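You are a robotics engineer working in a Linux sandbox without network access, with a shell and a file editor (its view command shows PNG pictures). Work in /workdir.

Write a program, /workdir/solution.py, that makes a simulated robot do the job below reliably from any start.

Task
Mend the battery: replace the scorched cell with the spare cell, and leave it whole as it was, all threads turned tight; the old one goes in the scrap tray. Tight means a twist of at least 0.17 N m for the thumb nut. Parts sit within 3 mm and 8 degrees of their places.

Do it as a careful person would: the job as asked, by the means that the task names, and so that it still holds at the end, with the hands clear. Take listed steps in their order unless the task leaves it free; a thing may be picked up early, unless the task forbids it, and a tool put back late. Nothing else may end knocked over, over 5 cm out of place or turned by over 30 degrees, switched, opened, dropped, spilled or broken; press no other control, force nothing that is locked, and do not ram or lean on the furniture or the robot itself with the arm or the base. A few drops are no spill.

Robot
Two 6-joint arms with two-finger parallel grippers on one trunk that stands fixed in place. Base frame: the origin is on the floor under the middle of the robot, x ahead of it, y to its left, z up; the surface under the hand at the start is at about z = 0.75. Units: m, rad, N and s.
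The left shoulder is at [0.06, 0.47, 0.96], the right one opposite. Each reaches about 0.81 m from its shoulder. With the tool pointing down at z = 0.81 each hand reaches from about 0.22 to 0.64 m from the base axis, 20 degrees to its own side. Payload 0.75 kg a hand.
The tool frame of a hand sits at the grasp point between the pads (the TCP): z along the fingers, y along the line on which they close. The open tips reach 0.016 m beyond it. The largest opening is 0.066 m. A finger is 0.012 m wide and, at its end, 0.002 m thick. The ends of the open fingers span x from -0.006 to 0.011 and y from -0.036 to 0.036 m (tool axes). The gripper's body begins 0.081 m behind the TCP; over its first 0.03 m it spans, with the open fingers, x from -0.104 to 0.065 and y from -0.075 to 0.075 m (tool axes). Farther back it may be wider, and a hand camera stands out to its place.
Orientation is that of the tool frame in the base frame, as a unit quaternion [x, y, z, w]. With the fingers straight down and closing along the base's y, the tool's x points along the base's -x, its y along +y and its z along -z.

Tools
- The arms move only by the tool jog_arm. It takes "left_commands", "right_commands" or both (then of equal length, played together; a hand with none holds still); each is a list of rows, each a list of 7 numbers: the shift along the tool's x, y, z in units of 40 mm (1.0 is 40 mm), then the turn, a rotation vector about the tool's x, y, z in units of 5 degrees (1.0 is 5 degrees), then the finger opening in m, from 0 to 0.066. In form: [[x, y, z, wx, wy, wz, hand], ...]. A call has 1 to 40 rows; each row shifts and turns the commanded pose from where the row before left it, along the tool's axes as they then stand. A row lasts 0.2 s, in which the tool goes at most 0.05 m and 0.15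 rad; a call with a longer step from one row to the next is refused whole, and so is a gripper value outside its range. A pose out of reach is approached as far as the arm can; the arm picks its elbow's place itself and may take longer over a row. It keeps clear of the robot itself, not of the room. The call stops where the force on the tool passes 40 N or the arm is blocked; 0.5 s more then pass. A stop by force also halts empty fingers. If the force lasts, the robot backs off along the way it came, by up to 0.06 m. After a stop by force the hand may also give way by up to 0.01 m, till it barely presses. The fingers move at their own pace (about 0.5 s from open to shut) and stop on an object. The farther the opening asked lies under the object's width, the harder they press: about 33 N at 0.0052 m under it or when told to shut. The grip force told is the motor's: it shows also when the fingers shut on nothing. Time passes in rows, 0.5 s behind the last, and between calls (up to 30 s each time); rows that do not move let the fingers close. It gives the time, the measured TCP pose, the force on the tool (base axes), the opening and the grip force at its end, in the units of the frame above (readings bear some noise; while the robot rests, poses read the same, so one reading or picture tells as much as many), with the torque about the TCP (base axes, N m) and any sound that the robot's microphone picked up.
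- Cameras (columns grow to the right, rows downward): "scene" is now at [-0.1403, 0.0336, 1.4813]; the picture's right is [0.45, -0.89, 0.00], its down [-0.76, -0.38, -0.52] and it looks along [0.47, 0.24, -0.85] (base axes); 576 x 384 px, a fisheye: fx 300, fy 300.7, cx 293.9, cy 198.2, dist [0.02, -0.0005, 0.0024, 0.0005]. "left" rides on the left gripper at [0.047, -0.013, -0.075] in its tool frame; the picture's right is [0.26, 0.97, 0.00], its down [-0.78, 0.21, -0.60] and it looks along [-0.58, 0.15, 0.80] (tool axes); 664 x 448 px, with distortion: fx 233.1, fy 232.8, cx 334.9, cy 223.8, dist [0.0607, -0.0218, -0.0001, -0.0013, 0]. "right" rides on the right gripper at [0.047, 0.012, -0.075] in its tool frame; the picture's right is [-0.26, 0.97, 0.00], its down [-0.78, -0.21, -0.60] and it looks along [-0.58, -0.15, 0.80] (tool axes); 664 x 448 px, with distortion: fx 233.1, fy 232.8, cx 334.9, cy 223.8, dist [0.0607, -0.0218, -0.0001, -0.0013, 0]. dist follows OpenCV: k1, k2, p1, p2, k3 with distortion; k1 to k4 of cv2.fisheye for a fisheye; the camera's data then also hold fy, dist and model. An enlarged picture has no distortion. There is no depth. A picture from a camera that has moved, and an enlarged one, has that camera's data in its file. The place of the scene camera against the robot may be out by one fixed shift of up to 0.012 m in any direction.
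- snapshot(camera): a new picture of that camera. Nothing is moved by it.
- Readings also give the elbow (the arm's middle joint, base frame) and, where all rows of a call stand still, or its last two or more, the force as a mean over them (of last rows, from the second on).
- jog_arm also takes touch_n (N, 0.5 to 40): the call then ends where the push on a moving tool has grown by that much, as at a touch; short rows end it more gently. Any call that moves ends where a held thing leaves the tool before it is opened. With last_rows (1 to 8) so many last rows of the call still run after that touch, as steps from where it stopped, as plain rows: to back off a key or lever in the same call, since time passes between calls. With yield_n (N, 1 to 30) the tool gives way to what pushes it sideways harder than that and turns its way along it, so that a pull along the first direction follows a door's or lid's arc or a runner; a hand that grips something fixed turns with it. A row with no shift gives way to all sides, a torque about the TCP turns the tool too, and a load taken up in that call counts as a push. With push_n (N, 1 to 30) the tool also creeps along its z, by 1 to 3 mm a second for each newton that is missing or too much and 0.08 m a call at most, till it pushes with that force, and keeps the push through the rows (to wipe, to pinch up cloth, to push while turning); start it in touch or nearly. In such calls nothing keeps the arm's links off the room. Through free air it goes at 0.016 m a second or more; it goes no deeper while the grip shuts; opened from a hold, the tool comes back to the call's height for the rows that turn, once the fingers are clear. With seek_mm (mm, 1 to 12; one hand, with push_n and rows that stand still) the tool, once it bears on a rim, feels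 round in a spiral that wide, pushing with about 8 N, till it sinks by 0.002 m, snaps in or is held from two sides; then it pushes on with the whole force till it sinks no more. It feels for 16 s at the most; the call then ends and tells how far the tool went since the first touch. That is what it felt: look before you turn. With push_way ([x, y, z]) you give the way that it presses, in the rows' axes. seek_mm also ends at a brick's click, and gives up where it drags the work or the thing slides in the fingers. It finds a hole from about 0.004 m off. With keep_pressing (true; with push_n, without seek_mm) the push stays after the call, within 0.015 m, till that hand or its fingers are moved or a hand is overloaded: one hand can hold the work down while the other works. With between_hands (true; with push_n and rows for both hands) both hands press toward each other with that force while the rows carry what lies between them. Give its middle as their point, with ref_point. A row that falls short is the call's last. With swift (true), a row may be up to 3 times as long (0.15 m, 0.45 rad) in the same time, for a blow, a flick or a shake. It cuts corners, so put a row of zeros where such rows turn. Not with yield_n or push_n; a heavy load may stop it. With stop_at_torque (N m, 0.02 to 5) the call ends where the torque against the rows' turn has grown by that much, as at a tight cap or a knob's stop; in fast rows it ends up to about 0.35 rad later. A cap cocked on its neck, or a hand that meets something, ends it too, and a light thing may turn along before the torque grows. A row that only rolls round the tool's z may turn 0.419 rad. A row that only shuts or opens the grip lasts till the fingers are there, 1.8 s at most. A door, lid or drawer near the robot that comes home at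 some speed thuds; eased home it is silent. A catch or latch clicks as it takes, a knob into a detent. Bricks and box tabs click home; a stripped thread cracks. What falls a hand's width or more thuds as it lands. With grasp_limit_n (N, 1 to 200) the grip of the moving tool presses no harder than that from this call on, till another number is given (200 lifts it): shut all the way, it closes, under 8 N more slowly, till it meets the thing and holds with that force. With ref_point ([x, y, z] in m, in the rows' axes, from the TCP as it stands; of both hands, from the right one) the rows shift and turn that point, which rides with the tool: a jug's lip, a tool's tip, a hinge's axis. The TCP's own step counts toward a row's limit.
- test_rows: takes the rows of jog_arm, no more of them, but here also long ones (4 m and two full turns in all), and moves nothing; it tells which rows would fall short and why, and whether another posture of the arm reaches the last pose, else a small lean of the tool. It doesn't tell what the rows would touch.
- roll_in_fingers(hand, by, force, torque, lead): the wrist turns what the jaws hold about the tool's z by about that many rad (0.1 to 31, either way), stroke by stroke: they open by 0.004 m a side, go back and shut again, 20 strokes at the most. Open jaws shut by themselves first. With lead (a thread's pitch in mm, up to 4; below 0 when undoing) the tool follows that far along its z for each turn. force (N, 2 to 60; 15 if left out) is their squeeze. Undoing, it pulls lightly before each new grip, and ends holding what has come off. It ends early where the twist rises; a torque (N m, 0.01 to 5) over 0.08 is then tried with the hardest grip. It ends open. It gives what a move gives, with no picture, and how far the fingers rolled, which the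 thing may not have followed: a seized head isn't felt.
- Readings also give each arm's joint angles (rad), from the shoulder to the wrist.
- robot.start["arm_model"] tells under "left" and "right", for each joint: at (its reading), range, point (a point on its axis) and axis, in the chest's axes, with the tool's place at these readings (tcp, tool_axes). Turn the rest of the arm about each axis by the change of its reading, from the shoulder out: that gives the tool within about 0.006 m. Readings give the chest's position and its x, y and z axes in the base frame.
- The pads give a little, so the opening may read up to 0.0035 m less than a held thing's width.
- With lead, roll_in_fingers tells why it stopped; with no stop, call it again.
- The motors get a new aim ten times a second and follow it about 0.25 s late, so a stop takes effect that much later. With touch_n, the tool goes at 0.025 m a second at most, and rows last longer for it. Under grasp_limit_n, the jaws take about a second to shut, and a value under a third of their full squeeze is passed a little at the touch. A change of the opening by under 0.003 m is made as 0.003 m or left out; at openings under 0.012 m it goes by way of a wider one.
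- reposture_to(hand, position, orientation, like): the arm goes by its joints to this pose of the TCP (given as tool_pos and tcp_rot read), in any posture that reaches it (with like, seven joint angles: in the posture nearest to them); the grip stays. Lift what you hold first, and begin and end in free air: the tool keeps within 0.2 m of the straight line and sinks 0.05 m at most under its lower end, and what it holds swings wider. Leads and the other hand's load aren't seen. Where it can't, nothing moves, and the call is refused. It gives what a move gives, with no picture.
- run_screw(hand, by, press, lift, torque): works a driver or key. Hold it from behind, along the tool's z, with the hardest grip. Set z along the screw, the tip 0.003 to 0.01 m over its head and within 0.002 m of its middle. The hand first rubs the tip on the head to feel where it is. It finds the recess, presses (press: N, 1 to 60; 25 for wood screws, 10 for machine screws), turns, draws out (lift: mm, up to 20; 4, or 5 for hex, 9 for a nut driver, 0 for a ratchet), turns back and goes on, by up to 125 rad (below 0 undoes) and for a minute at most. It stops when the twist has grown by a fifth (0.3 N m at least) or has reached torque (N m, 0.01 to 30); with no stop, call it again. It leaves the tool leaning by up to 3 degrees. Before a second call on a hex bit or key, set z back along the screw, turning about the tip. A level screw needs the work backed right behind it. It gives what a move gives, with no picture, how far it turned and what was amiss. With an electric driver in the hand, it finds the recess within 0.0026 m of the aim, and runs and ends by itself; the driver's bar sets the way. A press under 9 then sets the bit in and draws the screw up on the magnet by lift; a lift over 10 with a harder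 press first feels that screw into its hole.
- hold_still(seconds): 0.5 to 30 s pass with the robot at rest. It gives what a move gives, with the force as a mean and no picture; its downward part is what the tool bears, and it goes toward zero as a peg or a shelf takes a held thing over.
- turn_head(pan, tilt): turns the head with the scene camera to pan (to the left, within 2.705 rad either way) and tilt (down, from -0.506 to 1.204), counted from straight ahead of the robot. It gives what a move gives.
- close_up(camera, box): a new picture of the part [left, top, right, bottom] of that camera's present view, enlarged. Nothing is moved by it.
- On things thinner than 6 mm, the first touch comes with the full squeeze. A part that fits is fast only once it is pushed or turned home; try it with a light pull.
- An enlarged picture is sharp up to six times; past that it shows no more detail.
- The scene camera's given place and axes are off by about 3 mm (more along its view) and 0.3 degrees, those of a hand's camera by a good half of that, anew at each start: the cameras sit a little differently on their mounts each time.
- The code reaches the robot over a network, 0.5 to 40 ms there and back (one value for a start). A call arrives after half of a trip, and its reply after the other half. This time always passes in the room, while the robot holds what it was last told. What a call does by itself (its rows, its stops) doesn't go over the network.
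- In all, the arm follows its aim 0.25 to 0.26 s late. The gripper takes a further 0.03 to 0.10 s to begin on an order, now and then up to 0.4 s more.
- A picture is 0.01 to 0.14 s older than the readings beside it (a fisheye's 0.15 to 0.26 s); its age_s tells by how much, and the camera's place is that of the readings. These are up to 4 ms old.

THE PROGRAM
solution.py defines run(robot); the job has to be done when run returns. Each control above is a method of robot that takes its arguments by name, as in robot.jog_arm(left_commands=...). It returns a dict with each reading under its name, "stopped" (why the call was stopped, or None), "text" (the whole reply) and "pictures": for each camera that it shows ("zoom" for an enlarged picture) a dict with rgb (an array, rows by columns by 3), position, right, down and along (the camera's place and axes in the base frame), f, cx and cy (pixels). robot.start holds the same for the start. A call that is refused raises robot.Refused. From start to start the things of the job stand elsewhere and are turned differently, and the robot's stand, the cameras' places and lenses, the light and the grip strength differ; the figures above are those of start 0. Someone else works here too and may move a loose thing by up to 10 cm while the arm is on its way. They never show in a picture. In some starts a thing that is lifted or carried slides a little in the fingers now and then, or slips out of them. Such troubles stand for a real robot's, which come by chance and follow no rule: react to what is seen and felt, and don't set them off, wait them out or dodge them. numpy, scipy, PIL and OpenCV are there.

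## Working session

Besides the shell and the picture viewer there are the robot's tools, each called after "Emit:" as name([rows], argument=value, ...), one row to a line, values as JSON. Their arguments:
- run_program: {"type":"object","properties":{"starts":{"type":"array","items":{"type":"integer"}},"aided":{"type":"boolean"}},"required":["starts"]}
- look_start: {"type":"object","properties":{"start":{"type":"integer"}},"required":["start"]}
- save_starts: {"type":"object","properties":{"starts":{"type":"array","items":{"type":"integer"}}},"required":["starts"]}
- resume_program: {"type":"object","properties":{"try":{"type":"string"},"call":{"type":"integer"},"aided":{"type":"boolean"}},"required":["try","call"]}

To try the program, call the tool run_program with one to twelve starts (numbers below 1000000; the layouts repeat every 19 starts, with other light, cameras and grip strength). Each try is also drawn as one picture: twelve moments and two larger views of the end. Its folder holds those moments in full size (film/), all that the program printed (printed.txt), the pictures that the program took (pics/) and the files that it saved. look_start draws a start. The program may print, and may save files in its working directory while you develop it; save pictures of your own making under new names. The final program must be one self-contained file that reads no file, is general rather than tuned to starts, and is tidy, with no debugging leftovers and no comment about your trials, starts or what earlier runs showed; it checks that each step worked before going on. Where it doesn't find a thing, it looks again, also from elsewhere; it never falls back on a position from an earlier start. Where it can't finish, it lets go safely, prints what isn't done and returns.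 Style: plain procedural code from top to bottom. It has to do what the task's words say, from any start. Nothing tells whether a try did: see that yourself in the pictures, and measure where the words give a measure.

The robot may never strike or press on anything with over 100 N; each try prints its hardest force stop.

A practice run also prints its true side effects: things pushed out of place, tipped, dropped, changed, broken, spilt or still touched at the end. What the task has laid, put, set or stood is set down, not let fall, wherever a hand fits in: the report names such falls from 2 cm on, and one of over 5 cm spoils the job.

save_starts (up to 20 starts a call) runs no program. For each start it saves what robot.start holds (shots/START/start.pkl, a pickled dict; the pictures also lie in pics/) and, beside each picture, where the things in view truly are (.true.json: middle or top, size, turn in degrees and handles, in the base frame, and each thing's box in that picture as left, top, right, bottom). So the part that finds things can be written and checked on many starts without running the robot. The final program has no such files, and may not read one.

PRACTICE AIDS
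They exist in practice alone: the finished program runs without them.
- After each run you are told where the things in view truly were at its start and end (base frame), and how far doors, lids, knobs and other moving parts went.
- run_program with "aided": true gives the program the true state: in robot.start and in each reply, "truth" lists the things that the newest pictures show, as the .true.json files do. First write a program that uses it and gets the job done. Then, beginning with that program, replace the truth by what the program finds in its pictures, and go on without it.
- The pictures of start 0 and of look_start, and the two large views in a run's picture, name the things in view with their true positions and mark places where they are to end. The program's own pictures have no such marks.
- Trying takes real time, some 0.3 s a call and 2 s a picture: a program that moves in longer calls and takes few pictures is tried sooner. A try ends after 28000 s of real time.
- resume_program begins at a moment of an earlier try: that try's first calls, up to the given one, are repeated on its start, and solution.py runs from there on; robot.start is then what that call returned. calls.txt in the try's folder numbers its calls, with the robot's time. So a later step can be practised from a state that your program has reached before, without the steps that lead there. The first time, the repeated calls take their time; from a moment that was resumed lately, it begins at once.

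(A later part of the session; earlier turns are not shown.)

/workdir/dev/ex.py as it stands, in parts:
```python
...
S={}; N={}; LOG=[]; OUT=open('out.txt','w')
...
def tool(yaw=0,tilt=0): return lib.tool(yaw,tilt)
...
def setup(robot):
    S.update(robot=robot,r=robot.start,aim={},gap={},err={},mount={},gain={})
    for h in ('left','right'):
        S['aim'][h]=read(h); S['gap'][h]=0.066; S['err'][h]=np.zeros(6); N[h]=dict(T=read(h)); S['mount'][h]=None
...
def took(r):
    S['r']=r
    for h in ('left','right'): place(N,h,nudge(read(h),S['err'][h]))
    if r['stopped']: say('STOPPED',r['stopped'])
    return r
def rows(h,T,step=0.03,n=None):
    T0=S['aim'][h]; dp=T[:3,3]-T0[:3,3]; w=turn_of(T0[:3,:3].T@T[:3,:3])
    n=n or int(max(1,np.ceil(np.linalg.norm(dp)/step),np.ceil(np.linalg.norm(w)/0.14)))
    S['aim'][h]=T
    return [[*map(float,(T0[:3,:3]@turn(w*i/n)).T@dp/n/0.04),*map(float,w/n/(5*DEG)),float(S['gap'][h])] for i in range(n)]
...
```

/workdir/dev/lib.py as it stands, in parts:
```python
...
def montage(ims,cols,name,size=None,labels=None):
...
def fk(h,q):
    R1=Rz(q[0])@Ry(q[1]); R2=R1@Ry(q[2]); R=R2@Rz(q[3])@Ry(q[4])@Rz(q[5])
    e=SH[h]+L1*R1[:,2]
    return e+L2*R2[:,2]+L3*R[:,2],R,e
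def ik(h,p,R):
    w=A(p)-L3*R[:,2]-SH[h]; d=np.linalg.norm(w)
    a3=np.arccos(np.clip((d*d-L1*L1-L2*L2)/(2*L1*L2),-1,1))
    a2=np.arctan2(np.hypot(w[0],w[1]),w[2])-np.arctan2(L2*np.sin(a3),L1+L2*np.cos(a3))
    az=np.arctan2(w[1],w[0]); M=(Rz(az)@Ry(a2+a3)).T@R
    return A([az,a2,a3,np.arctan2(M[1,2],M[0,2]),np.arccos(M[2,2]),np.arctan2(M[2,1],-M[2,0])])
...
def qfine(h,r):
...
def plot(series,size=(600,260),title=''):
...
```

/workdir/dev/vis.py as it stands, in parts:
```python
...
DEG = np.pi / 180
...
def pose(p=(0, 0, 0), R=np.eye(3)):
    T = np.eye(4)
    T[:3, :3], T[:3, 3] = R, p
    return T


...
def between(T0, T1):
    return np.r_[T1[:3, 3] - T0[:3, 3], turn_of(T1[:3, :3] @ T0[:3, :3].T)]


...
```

```bash
cd /workdir; cat runs/009_start1/out.txt | cut -c1-250 | grep -v settle
```

```text
stud [ 0.35 -0.15  0.85]
look 0  err [ 1.59 -5.29 -0.05 -0.85  1.65  1.92] {'mat': (50, 73), 'holder': (23, 24), 'cover': (32, 44)}
      holder [348.85 -61.25 756.  ] [ 0.    0.   -0.72]
   truth thumb nut [0.35, 0.027, 0.848] -91.0 0
   truth thumb nut [0.348, -0.147, 0.864] -4.0 0
   truth battery pack holder [0.349, -0.061, 0.801] -91.0 0
down t 140.4 true [ 347.19 -148.69  873.45] lag [ 2.71  1.49  6.81  0.32 -0.03  0.04] F [2.3, 2.7, 1.4] T [-0.14, 0.2, -0.01] gap 0.0238 33.3 None
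down t 141.3 true [ 347.09 -148.39  872.65] lag [ 2.61  1.79  8.01  0.48 -0.2   0.21] F [2.9, 1.9, 2.7] T [-0.19, 0.21, 0.0] gap 0.0238 32.8 None
down t 142.2 true [ 346.99 -148.59  871.35] lag [ 2.51  1.59  8.71  0.64 -0.2   0.21] F [1.9, 2.1, 3.0] T [-0.15, 0.22, -0.02] gap 0.0238 33.2 None
down t 143.2 true [ 347.39 -148.19  870.85] lag [ 2.91  1.99 10.21  0.72 -0.45  0.21] F [0.8, 1.0, 4.0] T [-0.17, 0.18, -0.05] gap 0.0238 33.0 None
down t 144.1 true [ 347.49 -148.19  869.05] lag [ 3.01  1.99 10.41  0.88 -0.45  0.21] F [0.8, 0.1, 4.0] T [-0.09, 0.17, -0.02] gap 0.0238 33.1 None
down t 145.0 true [ 347.69 -147.89  867.45] lag [ 3.21  2.29 10.81  0.88 -0.45  0.21] F [0.7, 0.8, 3.9] T [-0.14, 0.19, -0.01] gap 0.0238 33.0 None
down t 146.0 true [ 347.69 -147.69  865.65] lag [ 3.21  2.49 11.01  0.88 -0.45  0.21] F [1.8, 0.0, 3.9] T [-0.15, 0.2, 0.01] gap 0.0238 32.6 None
down t 146.9 true [ 348.49 -149.09  864.75] lag [ 4.01  1.09 12.11  0.64 -0.53  0.05] F [3.2, 0.8, 12.3] T [-0.26, 0.37, -0.01] gap 0.0238 33.1 None
   truth thumb nut [0.35, 0.027, 0.848] -90.0 0
   truth thumb nut [0.349, -0.149, 0.853] -6.0 0
   truth battery pack holder [0.349, -0.061, 0.801] -90.0 0
open t 149.7 true [ 348.29 -148.99  864.85] lag [ 3.81  1.19 12.21  0.72 -0.45 -0.04] F [-2.0, -1.6, -0.6] T [0.02, -0.07, 0.03] gap 0.0357 0.0 None
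look 4 released err [ 1.69 -5.5  -0.1  -1.07  1.63  1.92] {'mat': (57, 59), 'holder': (19, 19), 'cover': (26, 26), 'board': (0, 0), 'nut0': (0, 0), 'nut1': (57, 59)}
      holder [349.37 -61.1  756.  ] [ 0.    0.   -0.55]
      nut1 [ 348.51 -149.64  845.26] [ 0.   -0.    0.17]
   truth thumb nut [0.35, 0.027, 0.848] -90.0 0
   truth thumb nut [0.349, -0.149, 0.853] -6.0 0
   truth battery pack holder [0.349, -0.061, 0.801] -90.0 0
back t 152.9 true [ 346.49 -148.6   861.2 ] lag [ 1.91  1.79  8.61  0.7  -0.48 -0.42] F [1.2, 1.3, 3.2] T [-0.11, 0.13, -0.03] gap 0.0357 0.0 None
look 5 rolled err [ 1.5  -5.24 -0.18 -0.81  1.82  1.81] {'mat': (108, 108), 'holder': (139, 151), 'cover': (35, 45), 'board': (4, 6), 'nut0': (25, 28), 'nut1': (53, 55)}
      holder [349.38 -61.05 756.  ] [ 0.    0.   -0.57]
      nut1 [ 348.51 -149.55  846.  ] [-0.01  0.    0.16]
   truth thumb nut [0.35, 0.027, 0.848] -90.0 0
   truth thumb nut [0.349, -0.149, 0.853] -6.0 0
   truth battery pack holder [0.349, -0.061, 0.801] -90.0 0
shut t 162.4 true [ 349.9  -148.94  864.72] lag [-0.84 -0.28 -3.3  -0.61  0.73  0.22] F [5.2, 6.7, 1.0] T [-0.43, 0.2, 0.02] gap 0.0236 33.5 None
stroke t 165.5 true [ 348.7  -148.54  863.92] lag [-2.07  0.1  -3.35 -0.59  0.72  0.8 ] F [0.4, 1.1, 0.5] T [-0.24, 0.12, 0.08] gap 0.0236 32.9 None
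[]
open t 166.4 true [ 349.8  -148.84  864.12] lag [-0.97 -0.2  -3.15 -0.67  0.49  0.47] F [1.8, 2.3, -0.5] T [-0.19, 0.21, -0.04] gap 0.0355 0.1 None
back t 169.6 true [ 350.4  -149.24  864.22] lag [-0.37 -0.6  -3.05 -0.5   0.5  -0.01] F [1.3, 2.4, -2.4] T [-0.03, -0.02, -0.01] gap 0.0355 0.0 None
look 6 rolled err [ 0.91 -5.42 -0.3  -0.68  1.68  1.76] {'mat': (115, 116), 'holder': (90, 97), 'cover': (34, 46), 'board': (4, 4), 'nut0': (25, 27), 'nut1': (53, 54)}
      holder [349.27 -61.84 756.  ] [ 0.    0.   -0.48]
      nut1 [ 348.55 -150.31  845.29] [-0.01 -0.    0.25]
   truth thumb nut [0.35, 0.027, 0.848] -90.0 0
   truth thumb nut [0.349, -0.149, 0.852] 82.0 0
   truth battery pack holder [0.35, -0.061, 0.801] -90.0 0
shut t 179.1 true [ 345.11 -150.52  867.2 ] lag [-1.02  0.66 -3.2  -0.31  0.43  0.17] F [1.3, 1.0, -1.2] T [0.07, -0.08, 0.01] gap 0.0236 32.9 None
stroke t 182.2 true [ 347.11 -154.12  866.8 ] lag [ 0.96 -2.95 -2.85 -0.78  0.53 -0.06] F [5.0, 1.7, 1.5] T [-0.04, 0.17, 0.04] gap 0.0236 33.1 None
[]
open t 183.1 true [ 346.61 -152.92  866.6 ] lag [ 0.46 -1.75 -3.05 -0.45  0.52 -0.06] F [3.4, 3.6, 0.3] T [-0.21, 0.12, 0.0] gap 0.0355 0.0 None
back t 186.2 true [ 345.71 -151.12  867.3 ] lag [-0.44  0.05 -2.35 -0.3   0.43 -0.29] F [4.2, 5.0, 0.4] T [-0.19, 0.16, -0.02] gap 0.0355 0.1 None
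look 7 rolled err [ 1.29 -5.32 -0.43 -0.48  1.83  1.81] {'mat': (108, 108), 'holder': (137, 149), 'cover': (35, 47), 'board': (8, 11), 'nut0': (32, 33), 'nut1': (54, 55)}
      holder [349.04 -63.33 756.  ] [ 0.   -0.   -1.11]
      nut1 [ 347.34 -151.74  844.33] [-0.02 -0.   -0.39]
   truth thumb nut [0.351, 0.025, 0.848] -91.0 0
   truth thumb nut [0.348, -0.151, 0.851] 171.0 0
   truth battery pack holder [0.349, -0.063, 0.801] -91.0 0
shut t 190.1 true [ 347.09 -151.72  865.17] lag [-0.15  0.73 -3.4  -0.33  0.57 -0.03] F [4.8, 5.9, -0.1] T [0.03, -0.03, -0.01] gap 0.0234 33.2 None
stroke t 193.7 true [ 346.09 -151.92  864.77] lag [-1.18  0.52 -3.05 -0.46  0.67  0.11] F [1.8, 1.9, -0.3] T [-0.02, 0.3, 0.08] gap 0.0236 33.5 None
[]
open t 194.6 true [ 346.09 -151.82  864.87] lag [-1.18  0.62 -2.95 -0.54  0.59 -0.05] F [0.1, -1.0, -1.9] T [0.09, -0.08, 0.02] gap 0.0365 0.1 None
back t 197.7 true [ 347.19 -152.42  865.27] lag [-0.08  0.02 -2.55 -0.56  0.46 -0.15] F [2.1, 3.3, -1.6] T [0.02, -0.04, -0.01] gap 0.0365 0.1 None
look 8 rolled err [ 1.18 -5.12 -0.33 -0.59  1.8   1.77] {'mat': (112, 112), 'holder': (94, 105), 'cover': (34, 46), 'board': (5, 6), 'nut0': (29, 32), 'nut1': (54, 54)}
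      holder [348.42 -63.6  756.  ] [ 0.   -0.   -1.52]
      nut1 [ 346.09 -151.96  843.66] [-0.02  0.   -0.8 ]
   truth thumb nut [0.351, 0.024, 0.848] -91.0 0
   truth thumb nut [0.346, -0.152, 0.85] -100.0 0
   truth battery pack holder [0.349, -0.064, 0.801] -91.0 0
shut t 201.6 true [ 345.88 -151.92  863.27] lag [ 0.29 -0.01 -3.4  -0.46  0.38  0.05] F [1.6, 2.5, 0.5] T [0.02, -0.04, -0.02] gap 0.0236 33.3 None
stroke t 204.8 true [ 345.68 -151.72  862.67] lag [ 0.06  0.17 -3.25 -0.46  0.43  0.47] F [3.1, 2.5, 0.3] T [-0.22, 0.07, 0.02] gap 0.0234 32.9 None
[]
open t 205.7 true [ 345.68 -151.62  862.57] lag [ 0.06  0.27 -3.35 -0.45  0.43  0.15] F [3.4, 2.7, -0.9] T [-0.14, 0.1, 0.04] gap 0.0363 0.1 None
back t 208.8 true [ 345.38 -151.62  862.77] lag [-0.24  0.27 -3.15 -0.34  0.39 -0.41] F [1.7, 0.1, -2.2] T [0.06, -0.08, 0.0] gap 0.0363 0.0 None
look 9 rolled err [ 1.3  -4.97 -0.13 -0.71  1.86  1.8 ] {'mat': (107, 107), 'holder': (142, 151), 'cover': (37, 47), 'board': (6, 8), 'nut0': (31, 36), 'nut1': (52, 55)}
      holder [348.58 -63.71 756.  ] [ 0.   -0.   -1.59]
      nut1 [ 346.16 -152.03  843.01] [-0.03 -0.   -0.86]
   truth thumb nut [0.351, 0.024, 0.848] -91.0 0
   truth thumb nut [0.346, -0.152, 0.85] -12.0 0
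   truth battery pack holder [0.349, -0.064, 0.801] -91.0 0
shut t 213.7 true [ 345.9  -152.17  865.07] lag [-1.65  0.1  -3.   -0.55  0.67  0.21] F [-4.1, -3.1, -1.2] T [0.24, -0.2, 0.05] gap 0.0232 32.8 None
step 170.4 t 214.8 true [ 346.   -152.27  864.97] lag [-1.55  0.   -3.1  -0.6   0.61  0.67] F [2.0, 2.8, 0.4] T [-0.26, 0.24, 0.02] gap 0.0232 33.4 None
step 160.1 t 215.9 true [ 346.   -152.27  864.97] lag [-1.55  0.   -3.1  -0.61  0.67  0.36] F [-4.4, -5.2, -1.0] T [0.32, -0.21, 0.08] gap 0.0232 33.0 None
step 150.1 t 217.1 true [ 346.   -152.37  864.97] lag [-1.55 -0.1  -3.1  -0.62  0.71  0.35] F [1.3, 2.3, -0.1] T [-0.35, 0.3, 0.05] gap 0.0232 32.7 None
step 140.1 t 218.2 true [ 346.1  -152.37  864.97] lag [-1.45 -0.1  -3.1  -0.62  0.74  0.31] F [-0.7, 1.1, 0.4] T [-0.12, 0.15, 0.08] gap 0.0232 33.3 None
step 130.2 t 219.3 true [ 346.1  -152.37  864.97] lag [-1.45 -0.1  -3.1  -0.52  0.71  0.45] F [-1.0, -0.9, 0.7] T [-0.13, 0.17, 0.11] gap 0.0232 32.7 None
step 120.3 t 220.4 true [ 346.   -152.47  864.87] lag [-1.55 -0.2  -3.2  -0.51  0.7   0.55] F [1.3, 2.5, 0.1] T [-0.18, 0.26, 0.06] gap 0.0232 33.0 None
step 110.2 t 221.6 true [ 346.   -152.37  864.87] lag [-1.55 -0.1  -3.2  -0.5   0.68  0.43] F [-1.0, -2.4, 1.0] T [0.02, -0.05, 0.05] gap 0.0232 33.6 None
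step 100.4 t 222.7 true [ 346.   -152.47  864.87] lag [-1.55 -0.2  -3.2  -0.49  0.65  0.64] F [1.6, 1.5, -0.7] T [-0.15, 0.03, 0.02] gap 0.0232 32.7 None
step 90.3 t 223.8 true [ 346.   -152.47  864.87] lag [-1.55 -0.2  -3.2  -0.56  0.68  0.58] F [0.9, 3.1, -0.3] T [-0.19, -0.06, 0.02] gap 0.0232 32.9 None
step 80.2 t 225.0 true [ 346.   -152.47  864.87] lag [-1.55 -0.2  -3.2  -0.55  0.63  0.43] F [-0.4, -2.4, -0.2] T [0.07, 0.16, 0.06] gap 0.0232 33.2 None
step 70.3 t 226.1 true [ 346.   -152.47  864.77] lag [-1.55 -0.2  -3.3  -0.61  0.65  0.53] F [1.4, 2.2, -0.4] T [-0.1, 0.27, 0.05] gap 0.0232 32.7 None
step 60.2 t 227.2 true [ 346.   -152.47  864.77] lag [-1.55 -0.2  -3.3  -0.51  0.62  0.45] F [-1.5, -1.2, 1.0] T [-0.24, 0.08, 0.01] gap 0.0232 33.0 None
step 50.1 t 228.4 true [ 346.   -152.47  864.67] lag [-1.55 -0.2  -3.4  -0.56  0.63  0.35] F [2.9, 4.0, 0.8] T [-0.32, 0.11, 0.01] gap 0.0232 33.0 None
step 40.3 t 229.5 true [ 345.9  -152.47  864.67] lag [-1.65 -0.2  -3.4  -0.57  0.51  0.57] F [2.8, 5.5, -0.6] T [-0.48, 0.02, 0.05] gap 0.0232 33.0 None
step 30.3 t 230.6 true [ 345.9  -152.37  864.67] lag [-1.65 -0.1  -3.4  -0.52  0.53  0.53] F [3.9, 4.2, 0.4] T [-0.4, 0.17, 0.02] gap 0.0232 33.0 None
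step 20.3 t 231.8 true [ 345.8  -152.37  864.67] lag [-1.75 -0.1  -3.4  -0.47  0.64  0.57] F [1.7, 3.2, 0.2] T [-0.41, 0.11, 0.05] gap 0.0232 33.1 None
step 10.2 t 232.9 true [ 345.8  -152.37  864.67] lag [-1.75 -0.1  -3.4  -0.51  0.6   0.41] F [1.0, 2.0, 0.1] T [-0.21, 0.22, 0.02] gap 0.0232 32.6 None
step 0.2 t 234.0 true [ 345.8  -152.27  864.67] lag [-1.75  0.   -3.4  -0.55  0.55  0.43] F [1.9, 2.6, 0.4] T [-0.39, 0.18, 0.01] gap 0.0232 32.9 None
step -9.9 t 235.2 true [ 345.7  -152.27  864.67] lag [-1.85  0.   -3.4  -0.49  0.49  0.33] F [1.3, 1.4, -0.4] T [-0.24, 0.17, 0.06] gap 0.0232 32.5 None
step -19.8 t 236.3 true [ 345.7  -152.17  864.67] lag [-1.85  0.1  -3.4  -0.41  0.51  0.48] F [1.1, 0.5, 0.0] T [-0.11, 0.0, 0.07] gap 0.0232 32.7 None
step -29.9 t 237.4 true [ 345.7  -152.07  864.67] lag [-1.85  0.2  -3.4  -0.47  0.43  0.35] F [-0.2, -0.1, -0.1] T [-0.02, -0.01, 0.05] gap 0.0232 33.0 None
step -39.8 t 238.6 true [ 345.7  -152.07  864.67] lag [-1.85  0.2  -3.4  -0.45  0.55  0.46] F [0.7, 0.4, 0.3] T [0.03, 0.01, 0.07] gap 0.0232 33.1 None
step -49.9 t 239.7 true [ 345.8  -152.07  864.67] lag [-1.75  0.2  -3.4  -0.51  0.45  0.34] F [-1.8, -1.8, 1.2] T [0.1, -0.02, 0.05] gap 0.0232 33.1 None
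step -59.8 t 240.8 true [ 345.8  -151.97  864.67] lag [-1.75  0.3  -3.4  -0.37  0.49  0.45] F [-1.5, -0.9, 0.3] T [0.04, 0.04, 0.09] gap 0.0232 33.5 None
step -69.7 t 241.9 true [ 345.9  -151.97  864.57] lag [-1.65  0.3  -3.5  -0.47  0.52  0.52] F [0.2, 0.6, -0.7] T [0.07, -0.13, 0.04] gap 0.0232 33.4 None
step -79.8 t 243.1 true [ 345.9  -151.97  864.57] lag [-1.65  0.3  -3.5  -0.39  0.41  0.48] F [-1.4, -1.9, 0.2] T [0.09, -0.04, 0.07] gap 0.0232 33.3 None
step -90.0 t 244.2 true [ 345.9  -151.97  864.57] lag [-1.65  0.3  -3.5  -0.48  0.44  0.26] F [-2.5, -1.9, -0.9] T [0.18, -0.1, 0.0] gap 0.0232 32.5 None
[]
open t 245.3 true [ 346.2  -152.07  864.67] lag [-1.35  0.2  -3.4  -0.48  0.44  0.26] F [-0.8, -0.8, -3.2] T [0.07, -0.1, 0.01] gap 0.0363 0.1 None
back t 248.5 true [ 346.4  -151.87  864.97] lag [-1.15  0.4  -3.1  -0.32  0.44  0.09] F [4.3, 6.2, -0.7] T [-0.18, 0.12, -0.07] gap 0.0363 0.2 None
look 10 rolled err [ 1.27 -4.9  -0.37 -0.66  1.81  1.71] {'mat': (109, 110), 'holder': (95, 106), 'cover': (38, 49), 'board': (6, 8), 'nut0': (31, 34), 'nut1': (53, 54)}
      holder [348.66 -64.18 756.  ] [ 0.   -0.   -1.56]
      nut1 [ 346.28 -152.46  842.27] [-0.04  0.   -0.83]
   truth thumb nut [0.351, 0.024, 0.848] -91.0 0
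   truth thumb nut [0.347, -0.152, 0.849] 77.0 0
   truth battery pack holder [0.349, -0.064, 0.801] -91.0 0
shut t 251.5 true [ 346.07 -153.2   863.93] lag [-1.38 -0.47 -2.8  -0.32  0.44 -0.1 ] F [-1.7, -0.6, 0.1] T [-0.06, -0.05, 0.0] gap 0.0232 33.0 None
step 170.1 t 252.6 true [ 346.07 -153.2   863.93] lag [-1.38 -0.47 -2.8  -0.38  0.38  0.25] F [1.3, 3.1, 0.9] T [-0.13, 0.12, 0.04] gap 0.0232 32.6 None
step 160.0 t 253.7 true [ 346.07 -153.2   863.93] lag [-1.38 -0.47 -2.8  -0.28  0.51  0.17] F [-1.3, -1.1, 0.5] T [0.15, 0.01, 0.04] gap 0.0232 32.8 None
step 150.0 t 254.8 true [ 346.07 -153.2   863.93] lag [-1.38 -0.47 -2.8  -0.32  0.43  0.16] F [-0.2, -1.4, 0.6] T [-0.1, 0.1, 0.06] gap 0.0232 33.1 None
step 140.1 t 256.0 true [ 345.97 -153.2   863.93] lag [-1.48 -0.47 -2.8  -0.34  0.44  0.27] F [-0.7, -0.2, 0.5] T [-0.05, 0.1, 0.06] gap 0.0232 32.7 None
step 130.0 t 257.1 true [ 346.07 -153.2   863.83] lag [-1.38 -0.47 -2.9  -0.3   0.55  0.15] F [-2.3, -1.3, -0.7] T [0.21, 0.0, 0.01] gap 0.0232 33.0 None
step 120.1 t 258.2 true [ 345.37 -153.2   863.73] lag [-2.08 -0.47 -3.   -0.45  0.5   0.25] F [-3.8, -3.9, -0.8] T [0.16, -0.09, 0.06] gap 0.0232 32.8 None
step 110.5 t 259.4 true [ 345.37 -153.2   863.73] lag [-2.08 -0.47 -3.   -0.55  0.55  0.65] F [-5.1, -5.1, -1.8] T [0.18, -0.19, 0.09] gap 0.0232 33.5 None
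step 100.1 t 260.5 true [ 345.47 -153.2   863.73] lag [-1.98 -0.47 -3.   -0.54  0.53  0.28] F [-2.6, -1.4, -0.3] T [-0.05, 0.06, 0.08] gap 0.0232 33.1 None
step 90.3 t 261.6 true [ 345.67 -153.2   863.63] lag [-1.78 -0.47 -3.1  -0.45  0.57  0.39] F [2.2, 2.2, -0.2] T [-0.12, 0.34, 0.05] gap 0.0232 33.0 None
step 80.1 t 262.8 true [ 345.67 -153.3   863.53] lag [-1.78 -0.57 -3.2  -0.44  0.52  0.24] F [-3.6, -3.9, -0.5] T [0.17, -0.13, 0.03] gap 0.0232 32.5 None
step 70.3 t 263.9 true [ 345.87 -153.3   863.53] lag [-1.58 -0.57 -3.2  -0.34  0.51  0.41] F [-2.2, 0.4, 0.1] T [0.02, -0.09, 0.06] gap 0.0232 33.2 None
step 60.3 t 265.0 true [ 345.87 -153.3   863.53] lag [-1.58 -0.57 -3.2  -0.4   0.51  0.41] F [-2.2, -1.2, 0.8] T [-0.04, -0.25, 0.02] gap 0.0232 33.0 None
step 50.1 t 266.2 true [ 345.87 -153.2   863.43] lag [-1.58 -0.47 -3.3  -0.45  0.52  0.26] F [-0.3, -1.0, 0.1] T [0.13, -0.06, 0.03] gap 0.0232 32.6 None
step 40.2 t 267.3 true [ 345.87 -153.3   863.43] lag [-1.58 -0.57 -3.3  -0.46  0.41  0.38] F [1.4, 2.8, 0.2] T [-0.11, 0.03, 0.06] gap 0.0232 33.0 None
step 30.2 t 268.4 true [ 345.87 -153.3   863.43] lag [-1.58 -0.57 -3.3  -0.4   0.42  0.34] F [1.6, 4.4, 0.2] T [-0.37, -0.02, 0.05] gap 0.0232 33.4 None
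step 20.1 t 269.6 true [ 345.87 -153.3   863.43] lag [-1.58 -0.57 -3.3  -0.47  0.51  0.26] F [0.5, -0.8, 0.0] T [0.14, -0.01, -0.02] gap 0.0232 32.7 None
step 10.2 t 270.7 true [ 345.87 -153.3   863.43] lag [-1.58 -0.57 -3.3  -0.4   0.49  0.34] F [0.3, -0.1, -0.1] T [0.06, 0.0, 0.02] gap 0.0232 33.2 None
step 0.1 t 271.8 true [ 345.87 -153.3   863.43] lag [-1.58 -0.57 -3.3  -0.44  0.44  0.24] F [0.2, 0.8, -0.3] T [0.04, -0.07, 0.05] gap 0.0232 33.1 None
step -10.0 t 272.9 true [ 345.87 -153.4   863.33] lag [-1.58 -0.67 -3.4  -0.36  0.49  0.14] F [1.1, 0.7, 0.3] T [0.0, 0.11, 0.06] gap 0.0232 33.0 None
step -19.7 t 274.1 true [ 345.87 -153.3   863.33] lag [-1.58 -0.57 -3.4  -0.42  0.42  0.42] F [-1.9, -1.8, -0.2] T [0.1, -0.05, 0.05] gap 0.0232 33.0 None
step -29.8 t 275.2 true [ 345.87 -153.3   863.33] lag [-1.58 -0.57 -3.4  -0.44  0.46  0.38] F [-0.1, 1.0, -0.8] T [0.01, -0.01, 0.08] gap 0.0232 32.9 None
step -40.0 t 276.3 true [ 345.87 -153.3   863.33] lag [-1.58 -0.57 -3.4  -0.45  0.48  0.12] F [1.5, 1.0, 0.5] T [-0.03, 0.02, 0.08] gap 0.0232 32.9 None
step -49.9 t 277.5 true [ 345.87 -153.3   863.33] lag [-1.58 -0.57 -3.4  -0.35  0.45  0.26] F [0.4, 0.2, 0.3] T [0.0, 0.0, 0.06] gap 0.0232 33.2 None
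step -60.0 t 278.6 true [ 345.87 -153.3   863.23] lag [-1.58 -0.57 -3.5  -0.51  0.4   0.09] F [1.2, 1.1, -0.2] T [-0.01, 0.08, 0.03] gap 0.0232 32.8 None
step -69.6 t 279.7 true [ 345.87 -153.3   863.23] lag [-1.58 -0.57 -3.5  -0.46  0.48  0.49] F [-2.0, -0.7, 1.6] T [-0.01, -0.03, 0.11] gap 0.0232 33.1 None
step -79.7 t 280.9 true [ 345.87 -153.3   863.23] lag [-1.58 -0.57 -3.5  -0.45  0.45  0.44] F [-2.3, -1.8, -0.7] T [0.15, 0.15, 0.06] gap 0.0232 32.8 None
step -89.7 t 282.0 true [ 345.77 -153.3   863.23] lag [-1.68 -0.57 -3.5  -0.45  0.41  0.39] F [-1.1, -0.3, -0.2] T [0.07, -0.01, 0.05] gap 0.0232 32.9 None
[]
open t 282.9 true [ 345.87 -153.    863.53] lag [-1.58 -0.27 -3.2  -0.45  0.41  0.06] F [-1.3, 0.2, -2.7] T [0.08, -0.12, 0.07] gap 0.0363 0.0 None
back t 286.0 true [ 346.87 -153.2   863.93] lag [-0.58 -0.47 -2.8  -0.32  0.33 -0.1 ] F [-0.7, -0.7, -2.1] T [0.07, -0.07, 0.0] gap 0.0363 0.1 None
look 11 rolled err [ 1.03 -4.58 -0.14 -0.74  1.78  1.76] {'mat': (110, 111), 'holder': (92, 103), 'cover': (39, 48), 'board': (5, 6), 'nut0': (30, 35), 'nut1': (48, 49)}
      holder [348.63 -64.77 756.  ] [ 0.   -0.   -1.77]
      nut1 [ 345.93 -153.    841.61] [-0.04  0.   -1.05]
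   truth thumb nut [0.351, 0.023, 0.848] -92.0 0
   truth thumb nut [0.346, -0.153, 0.848] 166.0 0
   truth battery pack holder [0.349, -0.065, 0.801] -92.0 0
shut t 295.5 true [ 345.43 -153.88  863.86] lag [-0.07 -0.1  -3.6  -0.37  0.36  0.09] F [2.7, 2.9, -0.1] T [0.07, 0.02, 0.0] gap 0.0232 33.0 None
step 169.9 t 296.6 true [ 345.03 -153.98  863.76] lag [-0.47 -0.2  -3.7  -0.27  0.43  0.1 ] F [-0.3, 0.0, -1.1] T [0.01, 0.18, -0.02] gap 0.0232 33.3 None
step 160.3 t 297.7 true [ 344.93 -153.98  863.66] lag [-0.57 -0.2  -3.8  -0.41  0.39  0.47] F [1.1, 1.5, 0.6] T [-0.09, 0.13, 0.06] gap 0.0232 33.3 None
step 150.3 t 298.9 true [ 344.53 -153.98  863.66] lag [-0.97 -0.2  -3.8  -0.3   0.42  0.46] F [-2.6, -1.3, 0.0] T [0.02, 0.01, 0.03] gap 0.0232 33.5 None
step 140.0 t 300.0 true [ 344.53 -153.98  863.66] lag [-0.97 -0.2  -3.8  -0.39  0.5   0.19] F [-1.7, -1.9, 0.6] T [0.16, -0.02, 0.03] gap 0.0232 32.6 None
step 130.2 t 301.1 true [ 344.43 -153.58  863.76] lag [-1.07  0.2  -3.7  -0.42  0.43  0.33] F [-3.3, -1.8, -0.5] T [0.27, -0.09, 0.03] gap 0.0232 33.0 None
step 120.4 t 302.2 true [ 344.43 -153.58  863.76] lag [-1.07  0.2  -3.7  -0.5   0.51  0.58] F [-2.6, -1.6, -1.0] T [0.17, -0.13, 0.11] gap 0.0232 32.5 None
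step 110.3 t 303.4 true [ 344.43 -153.68  863.66] lag [-1.07  0.1  -3.8  -0.37  0.46  0.47] F [-1.0, -0.7, -1.3] T [0.23, -0.16, 0.06] gap 0.0232 32.8 None
step 100.1 t 304.5 true [ 344.43 -153.68  863.66] lag [-1.07  0.1  -3.8  -0.5   0.44  0.27] F [-1.0, -0.9, -0.7] T [0.15, -0.15, 0.05] gap 0.0232 33.2 None
step 90.0 t 305.6 true [ 344.43 -153.68  863.56] lag [-1.07  0.1  -3.9  -0.47  0.59  0.14] F [-2.6, -0.8, -1.1] T [0.25, -0.08, 0.05] gap 0.0232 33.0 None
step 80.2 t 306.8 true [ 344.43 -153.68  863.56] lag [-1.07  0.1  -3.9  -0.43  0.55  0.32] F [-3.9, -3.8, -1.2] T [0.19, -0.17, 0.08] gap 0.0232 32.1 None
step 70.2 t 307.9 true [ 344.03 -153.78  863.56] lag [-1.47 -0.   -3.9  -0.62  0.63  0.32] F [-3.1, -1.2, -2.4] T [0.3, -0.14, 0.05] gap 0.0232 33.0 None
step 60.3 t 309.0 true [ 344.03 -153.78  863.46] lag [-1.47 -0.   -4.   -0.54  0.74  0.49] F [1.5, 3.1, 0.1] T [-0.12, 0.17, 0.06] gap 0.0232 33.0 None
step 50.3 t 310.1 true [ 344.03 -153.88  863.46] lag [-1.47 -0.1  -4.   -0.49  0.68  0.44] F [2.1, 4.6, 0.4] T [-0.31, 0.13, 0.04] gap 0.0232 32.8 None
step 40.2 t 311.3 true [ 344.03 -153.88  863.46] lag [-1.47 -0.1  -4.   -0.5   0.7   0.35] F [-2.5, -2.0, -0.9] T [0.12, -0.19, 0.01] gap 0.0232 33.0 None
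step 29.9 t 312.4 true [ 343.83 -153.78  863.46] lag [-1.67 -0.   -4.   -0.49  0.72  0.05] F [1.3, 1.4, -0.1] T [0.09, 0.27, 0.04] gap 0.0232 33.1 None
step 20.4 t 313.5 true [ 343.83 -153.88  863.36] lag [-1.67 -0.1  -4.1  -0.5   0.72  0.56] F [-0.7, 1.4, 0.3] T [0.01, 0.02, 0.08] gap 0.0232 32.9 None
step 10.6 t 314.7 true [ 343.73 -153.88  863.36] lag [-1.77 -0.1  -4.1  -0.51  0.94  0.76] F [-1.1, 1.1, -0.1] T [-0.02, 0.04, 0.06] gap 0.0232 33.4 None
step 0.4 t 315.8 true [ 343.73 -153.88  863.36] lag [-1.77 -0.1  -4.1  -0.6   0.7   0.55] F [1.1, 2.3, 0.5] T [0.16, 0.2, 0.1] gap 0.0232 32.5 None
step -9.3 t 316.9 true [ 343.73 -153.88  863.36] lag [-1.77 -0.1  -4.1  -0.62  0.57  0.9 ] F [1.4, 2.4, 0.0] T [-0.14, 0.14, 0.24] gap 0.0232 33.3 None
step -18.5 t 318.1 true [ 343.73 -153.88  863.36] lag [-1.77 -0.1  -4.1  -0.62  0.66  1.64] F [0.9, 1.6, 0.4] T [-0.26, 0.18, 0.28] gap 0.0232 32.9 None
step -28.4 t 319.2 true [ 343.73 -153.88  863.36] lag [-1.77 -0.1  -4.1  -0.73  0.65  1.79] F [-0.7, -1.1, -0.1] T [-0.03, 0.07, 0.41] gap 0.0232 32.8 None
[]
open t 320.1 true [ 343.73 -153.58  863.66] lag [-1.77  0.2  -3.8  -0.57  0.74  0.46] F [-2.7, -2.0, -2.0] T [0.21, -0.13, 0.0] gap 0.0363 0.1 None
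look 12 rolled err [ 1.6  -4.71 -0.04 -1.16  1.29  1.77] {'mat': (48, 48), 'holder': (95, 110), 'cover': (41, 41), 'board': (10, 54), 'nut0': (0, 0), 'nut1': (53, 59)}
      holder [347.74 -65.9  756.  ] [ 0.   -0.   -2.44]
      nut1 [ 344.05 -154.11  840.85] [-0.04  0.01 -1.71]
   truth thumb nut [0.352, 0.021, 0.848] -92.0 0
   truth thumb nut [0.344, -0.155, 0.848] -41.0 0
   truth battery pack holder [0.348, -0.067, 0.801] -93.0 0
```

```bash
cd /workdir; cat > solution.py <<'EOF'
import sys, os; sys.path.insert(0,'/workdir/dev')
from ex import *
def run(robot):
    setup(robot); rng=np.random.default_rng(int(os.getcwd().split('start')[-1])); D=[]
    H=('left','right')
    def both(T,still=1,tag=''):
        n=max(int(max(1,np.ceil(np.linalg.norm(T[h][:3,3]-S['aim'][h][:3,3])/0.03),np.ceil(np.linalg.norm(between(T[h],S['aim'][h])[3:])/0.14))) for h in H)
        rw={h+'_commands':rows(h,T[h],n=n)+[[0]*6+[0.066]]*still for h in H}
        r=took(robot.jog_arm(**rw))
        D.append(dict(tag=tag,t=r['time'],n=n,**{h:(lib.ik(h,T[h][:3,3],T[h][:3,:3]),lib.qfine(h,r),r[h+'_contact_force'],r[h+'_wrist_torque']) for h in H}))
    k=int(os.getcwd().split('start')[-1])
    spots={1:[((0.35,0.28,0.9,0),(0.35,-0.1,0.95,-40)),((0.4,0.3,0.86,60),(0.45,-0.05,0.95,40))],
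           3:[((0.45,0.1,0.95,-60),(0.35,-0.22,1.06,0)),((0.3,0.2,0.86,0),(0.45,-0.15,0.95,100))],
           5:[((0.45,0.05,0.95,-30),(0.3,-0.28,1.08,0)),((0.25,0.35,0.86,-30),(0.4,0.0,0.95,50))]}[k]
    for spot in spots:
        T0={h:pose(s[:3],tool(s[3])) for h,s in zip(H,spot)}
        both(T0,tag='big')
        q0={h:lib.ik(h,T0[h][:3,3],T0[h][:3,:3]) for h in H}
        q={h:q0[h].copy() for h in H}; way={h:rng.choice([-1,1],6) for h in H}
        for i in range(45):
            T={}
            for h in H:
                way[h]=np.where(rng.random(6)<0.15,-way[h],way[h])
                way[h]=np.where(abs(q[h]-q0[h])>2.0*DEG,-np.sign(q[h]-q0[h]),way[h])
                q[h]=q[h]+way[h]*rng.choice([0,0.1,0.2,0.4,0.8,1.6],6)*DEG
                p,R,_=lib.fk(h,q[h]); T[h]=pose(p,R)
            both(T,still=1 if i%9 else 6)
    pickle.dump(D,open('fr.pkl','wb'))
EOF
```

```text
(no output)
```

Emit:
run_program(starts=[1,3,5])

```text
start 1: the program ran to its end; ended at 101 s after 92 calls; force stops 0; side effects: none; picture: runs/010_start1/film.png
truly, at the start (base frame, m): spare cell middle [0.27, -0.058, 0.788], turned -102.0 degrees; contact board middle [0.35, -0.06, 0.842], turned -90.0 degrees; pack cover middle [0.35, -0.06, 0.837], turned -90.0 degrees; thumb nut middle [0.35, 0.028, 0.848], turned -90.0 degrees; thumb nut middle [0.35, -0.148, 0.848], turned -90.0 degrees; scrap top [0.348, 0.28, 0.754], turned -78.0 degrees; scrap tray middle [0.348, 0.28, 0.764], turned -78.0 degrees; repair board middle [0.33, -0.03, 0.76], turned -90.0 degrees; battery pack holder middle [0.35, -0.06, 0.801], turned -90.0 degrees; barrel power plug middle [0.52, 0.097, 0.761], turned -124.0 degrees; barrel power jack middle [0.546, 0.079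, 0.76], turned -124.0 degrees; taped wire joint middle [0.541, 0.046, 0.755], turned -104.0 degrees; motor power cord middle [0.513, 0.292, 0.758]; red spare wire middle [0.58, 0.084, 0.759]; orange extension wire middle [0.584, 0.083, 0.76]; brown extension wire middle [0.585, 0.081, 0.76]
truly, at the end (base frame, m): spare cell middle [0.27, -0.058, 0.788], turned -102.0 degrees; contact board middle [0.35, -0.06, 0.842], turned -90.0 degrees; pack cover middle [0.35, -0.06, 0.837], turned -90.0 degrees; thumb nut middle [0.35, 0.028, 0.848], turned -90.0 degrees; thumb nut middle [0.35, -0.148, 0.848], turned -90.0 degrees; scrap top [0.348, 0.28, 0.754], turned -78.0 degrees; scrap tray middle [0.348, 0.28, 0.764], turned -78.0 degrees; motor power cord middle [0.513, 0.292, 0.758]; table tennis ball middle [0.587, -0.13, 0.816], turned -90.0 degrees; battery pack holder middle [0.35, -0.06, 0.801], turned -90.0 degrees; small plastic cup middle [0.587, -0.13, 0.774], turned -90.0 degrees; yellow link wire middle [0.581, -0.044, 0.755]; taped wire joint middle [0.541, 0.046, 0.755], turned -104.0 degrees; repair board middle [0.33, -0.03, 0.76], turned -90.0 degrees; white return wire middle [0.588, -0.022, 0.754]; spare wire connector middle [0.543, 0.061, 0.753], turned -149.0 degrees

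start 3: the program ran to its end; ended at 101 s after 92 calls; force stops 0; side effects: none; picture: runs/010_start3/film.png
truly, at the start (base frame, m): lithium cell middle [0.4, -0.003, 0.798], turned -90.0 degrees; lithium cell middle [0.4, -0.041, 0.798], turned -90.0 degrees; spare cell middle [0.329, -0.061, 0.788], turned -70.0 degrees; lithium cell middle [0.4, -0.117, 0.798], turned -90.0 degrees; contact board middle [0.4, -0.06, 0.842], turned -90.0 degrees; pack cover middle [0.4, -0.06, 0.837], turned -90.0 degrees; thumb nut middle [0.4, 0.028, 0.848], turned -90.0 degrees; thumb nut middle [0.4, -0.148, 0.848], turned -90.0 degrees; scorched cell middle [0.4, -0.079, 0.798], turned -90.0 degrees; scrap top [0.384, 0.299, 0.754], turned -81.0 degrees; repair board middle [0.38, -0.03, 0.76], turned -90.0 degrees; scrap tray middle [0.384, 0.299, 0.764], turned -81.0 degrees; battery pack holder middle [0.4, -0.06, 0.801], turned -90.0 degrees; barrel power plug middle [0.57, 0.097, 0.761], turned -124.0 degrees; barrel power jack middle [0.596, 0.079, 0.76], turned -124.0 degrees; taped wire joint middle [0.591, 0.046, 0.755], turned -104.0 degrees
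truly, at the end (base frame, m): lithium cell middle [0.4, -0.003, 0.798], turned -90.0 degrees; lithium cell middle [0.4, -0.041, 0.798], turned -90.0 degrees; spare cell middle [0.329, -0.061, 0.788], turned -70.0 degrees; lithium cell middle [0.4, -0.117, 0.798], turned -90.0 degrees; contact board middle [0.4, -0.06, 0.842], turned -90.0 degrees; pack cover middle [0.4, -0.06, 0.837], turned -90.0 degrees; thumb nut middle [0.4, 0.028, 0.848], turned -90.0 degrees; thumb nut middle [0.4, -0.148, 0.848], turned -90.0 degrees; scorched cell middle [0.4, -0.079, 0.798], turned -90.0 degrees; scrap top [0.384, 0.299, 0.754], turned -81.0 degrees; scrap tray middle [0.384, 0.299, 0.764], turned -81.0 degrees; battery pack holder middle [0.4, -0.06, 0.801], turned -90.0 degrees; repair board middle [0.38, -0.03, 0.76], turned -90.0 degrees; table tennis ball middle [0.637, -0.13, 0.816], turned -90.0 degrees; small plastic cup middle [0.637, -0.13, 0.774], turned -90.0 degrees; motor power cord middle [0.563, 0.292, 0.758]

start 5: the program ran to its end; ended at 101 s after 92 calls; force stops 0; side effects: none; picture: runs/010_start5/film.png
truly, at the start (base frame, m): lithium cell middle [0.45, -0.003, 0.798], turned -90.0 degrees; lithium cell middle [0.45, -0.041, 0.798], turned -90.0 degrees; spare cell middle [0.462, 0.115, 0.788], turned -81.0 degrees; lithium cell middle [0.45, -0.117, 0.798], turned -90.0 degrees; contact board middle [0.45, -0.06, 0.842], turned -90.0 degrees; pack cover middle [0.45, -0.06, 0.837], turned -90.0 degrees; thumb nut middle [0.45, 0.028, 0.848], turned -90.0 degrees; thumb nut middle [0.45, -0.148, 0.848], turned -90.0 degrees; scorched cell middle [0.45, -0.079, 0.798], turned -90.0 degrees; scrap top [0.397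, 0.284, 0.754], turned -99.0 degrees; scrap tray middle [0.397, 0.284, 0.764], turned -99.0 degrees; battery pack holder middle [0.45, -0.06, 0.801], turned -90.0 degrees; repair board middle [0.43, -0.03, 0.76], turned -90.0 degrees; barrel power plug middle [0.62, 0.097, 0.761], turned -124.0 degrees; motor power cord middle [0.613, 0.292, 0.758]; barrel power jack middle [0.646, 0.079, 0.76], turned -124.0 degrees
truly, at the end (base frame, m): lithium cell middle [0.45, -0.003, 0.798], turned -90.0 degrees; lithium cell middle [0.45, -0.041, 0.798], turned -90.0 degrees; spare cell middle [0.462, 0.115, 0.788], turned -81.0 degrees; lithium cell middle [0.45, -0.117, 0.798], turned -90.0 degrees; contact board middle [0.45, -0.06, 0.842], turned -90.0 degrees; pack cover middle [0.45, -0.06, 0.837], turned -90.0 degrees; thumb nut middle [0.45, 0.028, 0.848], turned -90.0 degrees; thumb nut middle [0.45, -0.148, 0.848], turned -90.0 degrees; scorched cell middle [0.45, -0.079, 0.798], turned -90.0 degrees; scrap top [0.397, 0.284, 0.754], turned -99.0 degrees; scrap tray middle [0.397, 0.284, 0.764], turned -99.0 degrees; battery pack holder middle [0.45, -0.06, 0.801], turned -90.0 degrees; repair board middle [0.43, -0.03, 0.76], turned -90.0 degrees; barrel power plug middle [0.62, 0.097, 0.761], turned -124.0 degrees; taped wire joint middle [0.641, 0.046, 0.755], turned -104.0 degrees; barrel power jack middle [0.646, 0.079, 0.76], turned -124.0 degrees
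```

```bash
cd /workdir; cat > dev/fr.py <<'EOF'
import sys; sys.path.insert(0,'/workdir/dev')
import lib,pickle,numpy as np
np.set_printoptions(precision=2,suppress=True,linewidth=200)
ims=[]
for st,h in ((1,'right'),(3,'left')):
    D=pickle.load(open(f'runs/010_start{st}/fr.pkl','rb'))
    c=np.degrees([d[h][0] for d in D]); m=np.degrees([d[h][1] for d in D])
    for j in range(6):
        ims.append(lib.plot([c[:46,j]-c[0,j],m[:46,j]-c[0,j],(m-c)[:46,j]],size=(460,240),title=f'{st} {h} j{j} {c[0,j]:.0f}'))
lib.montage(ims,3,'pics/z.png')
EOF
python3 dev/fr.py
```

```text
(no output)
```

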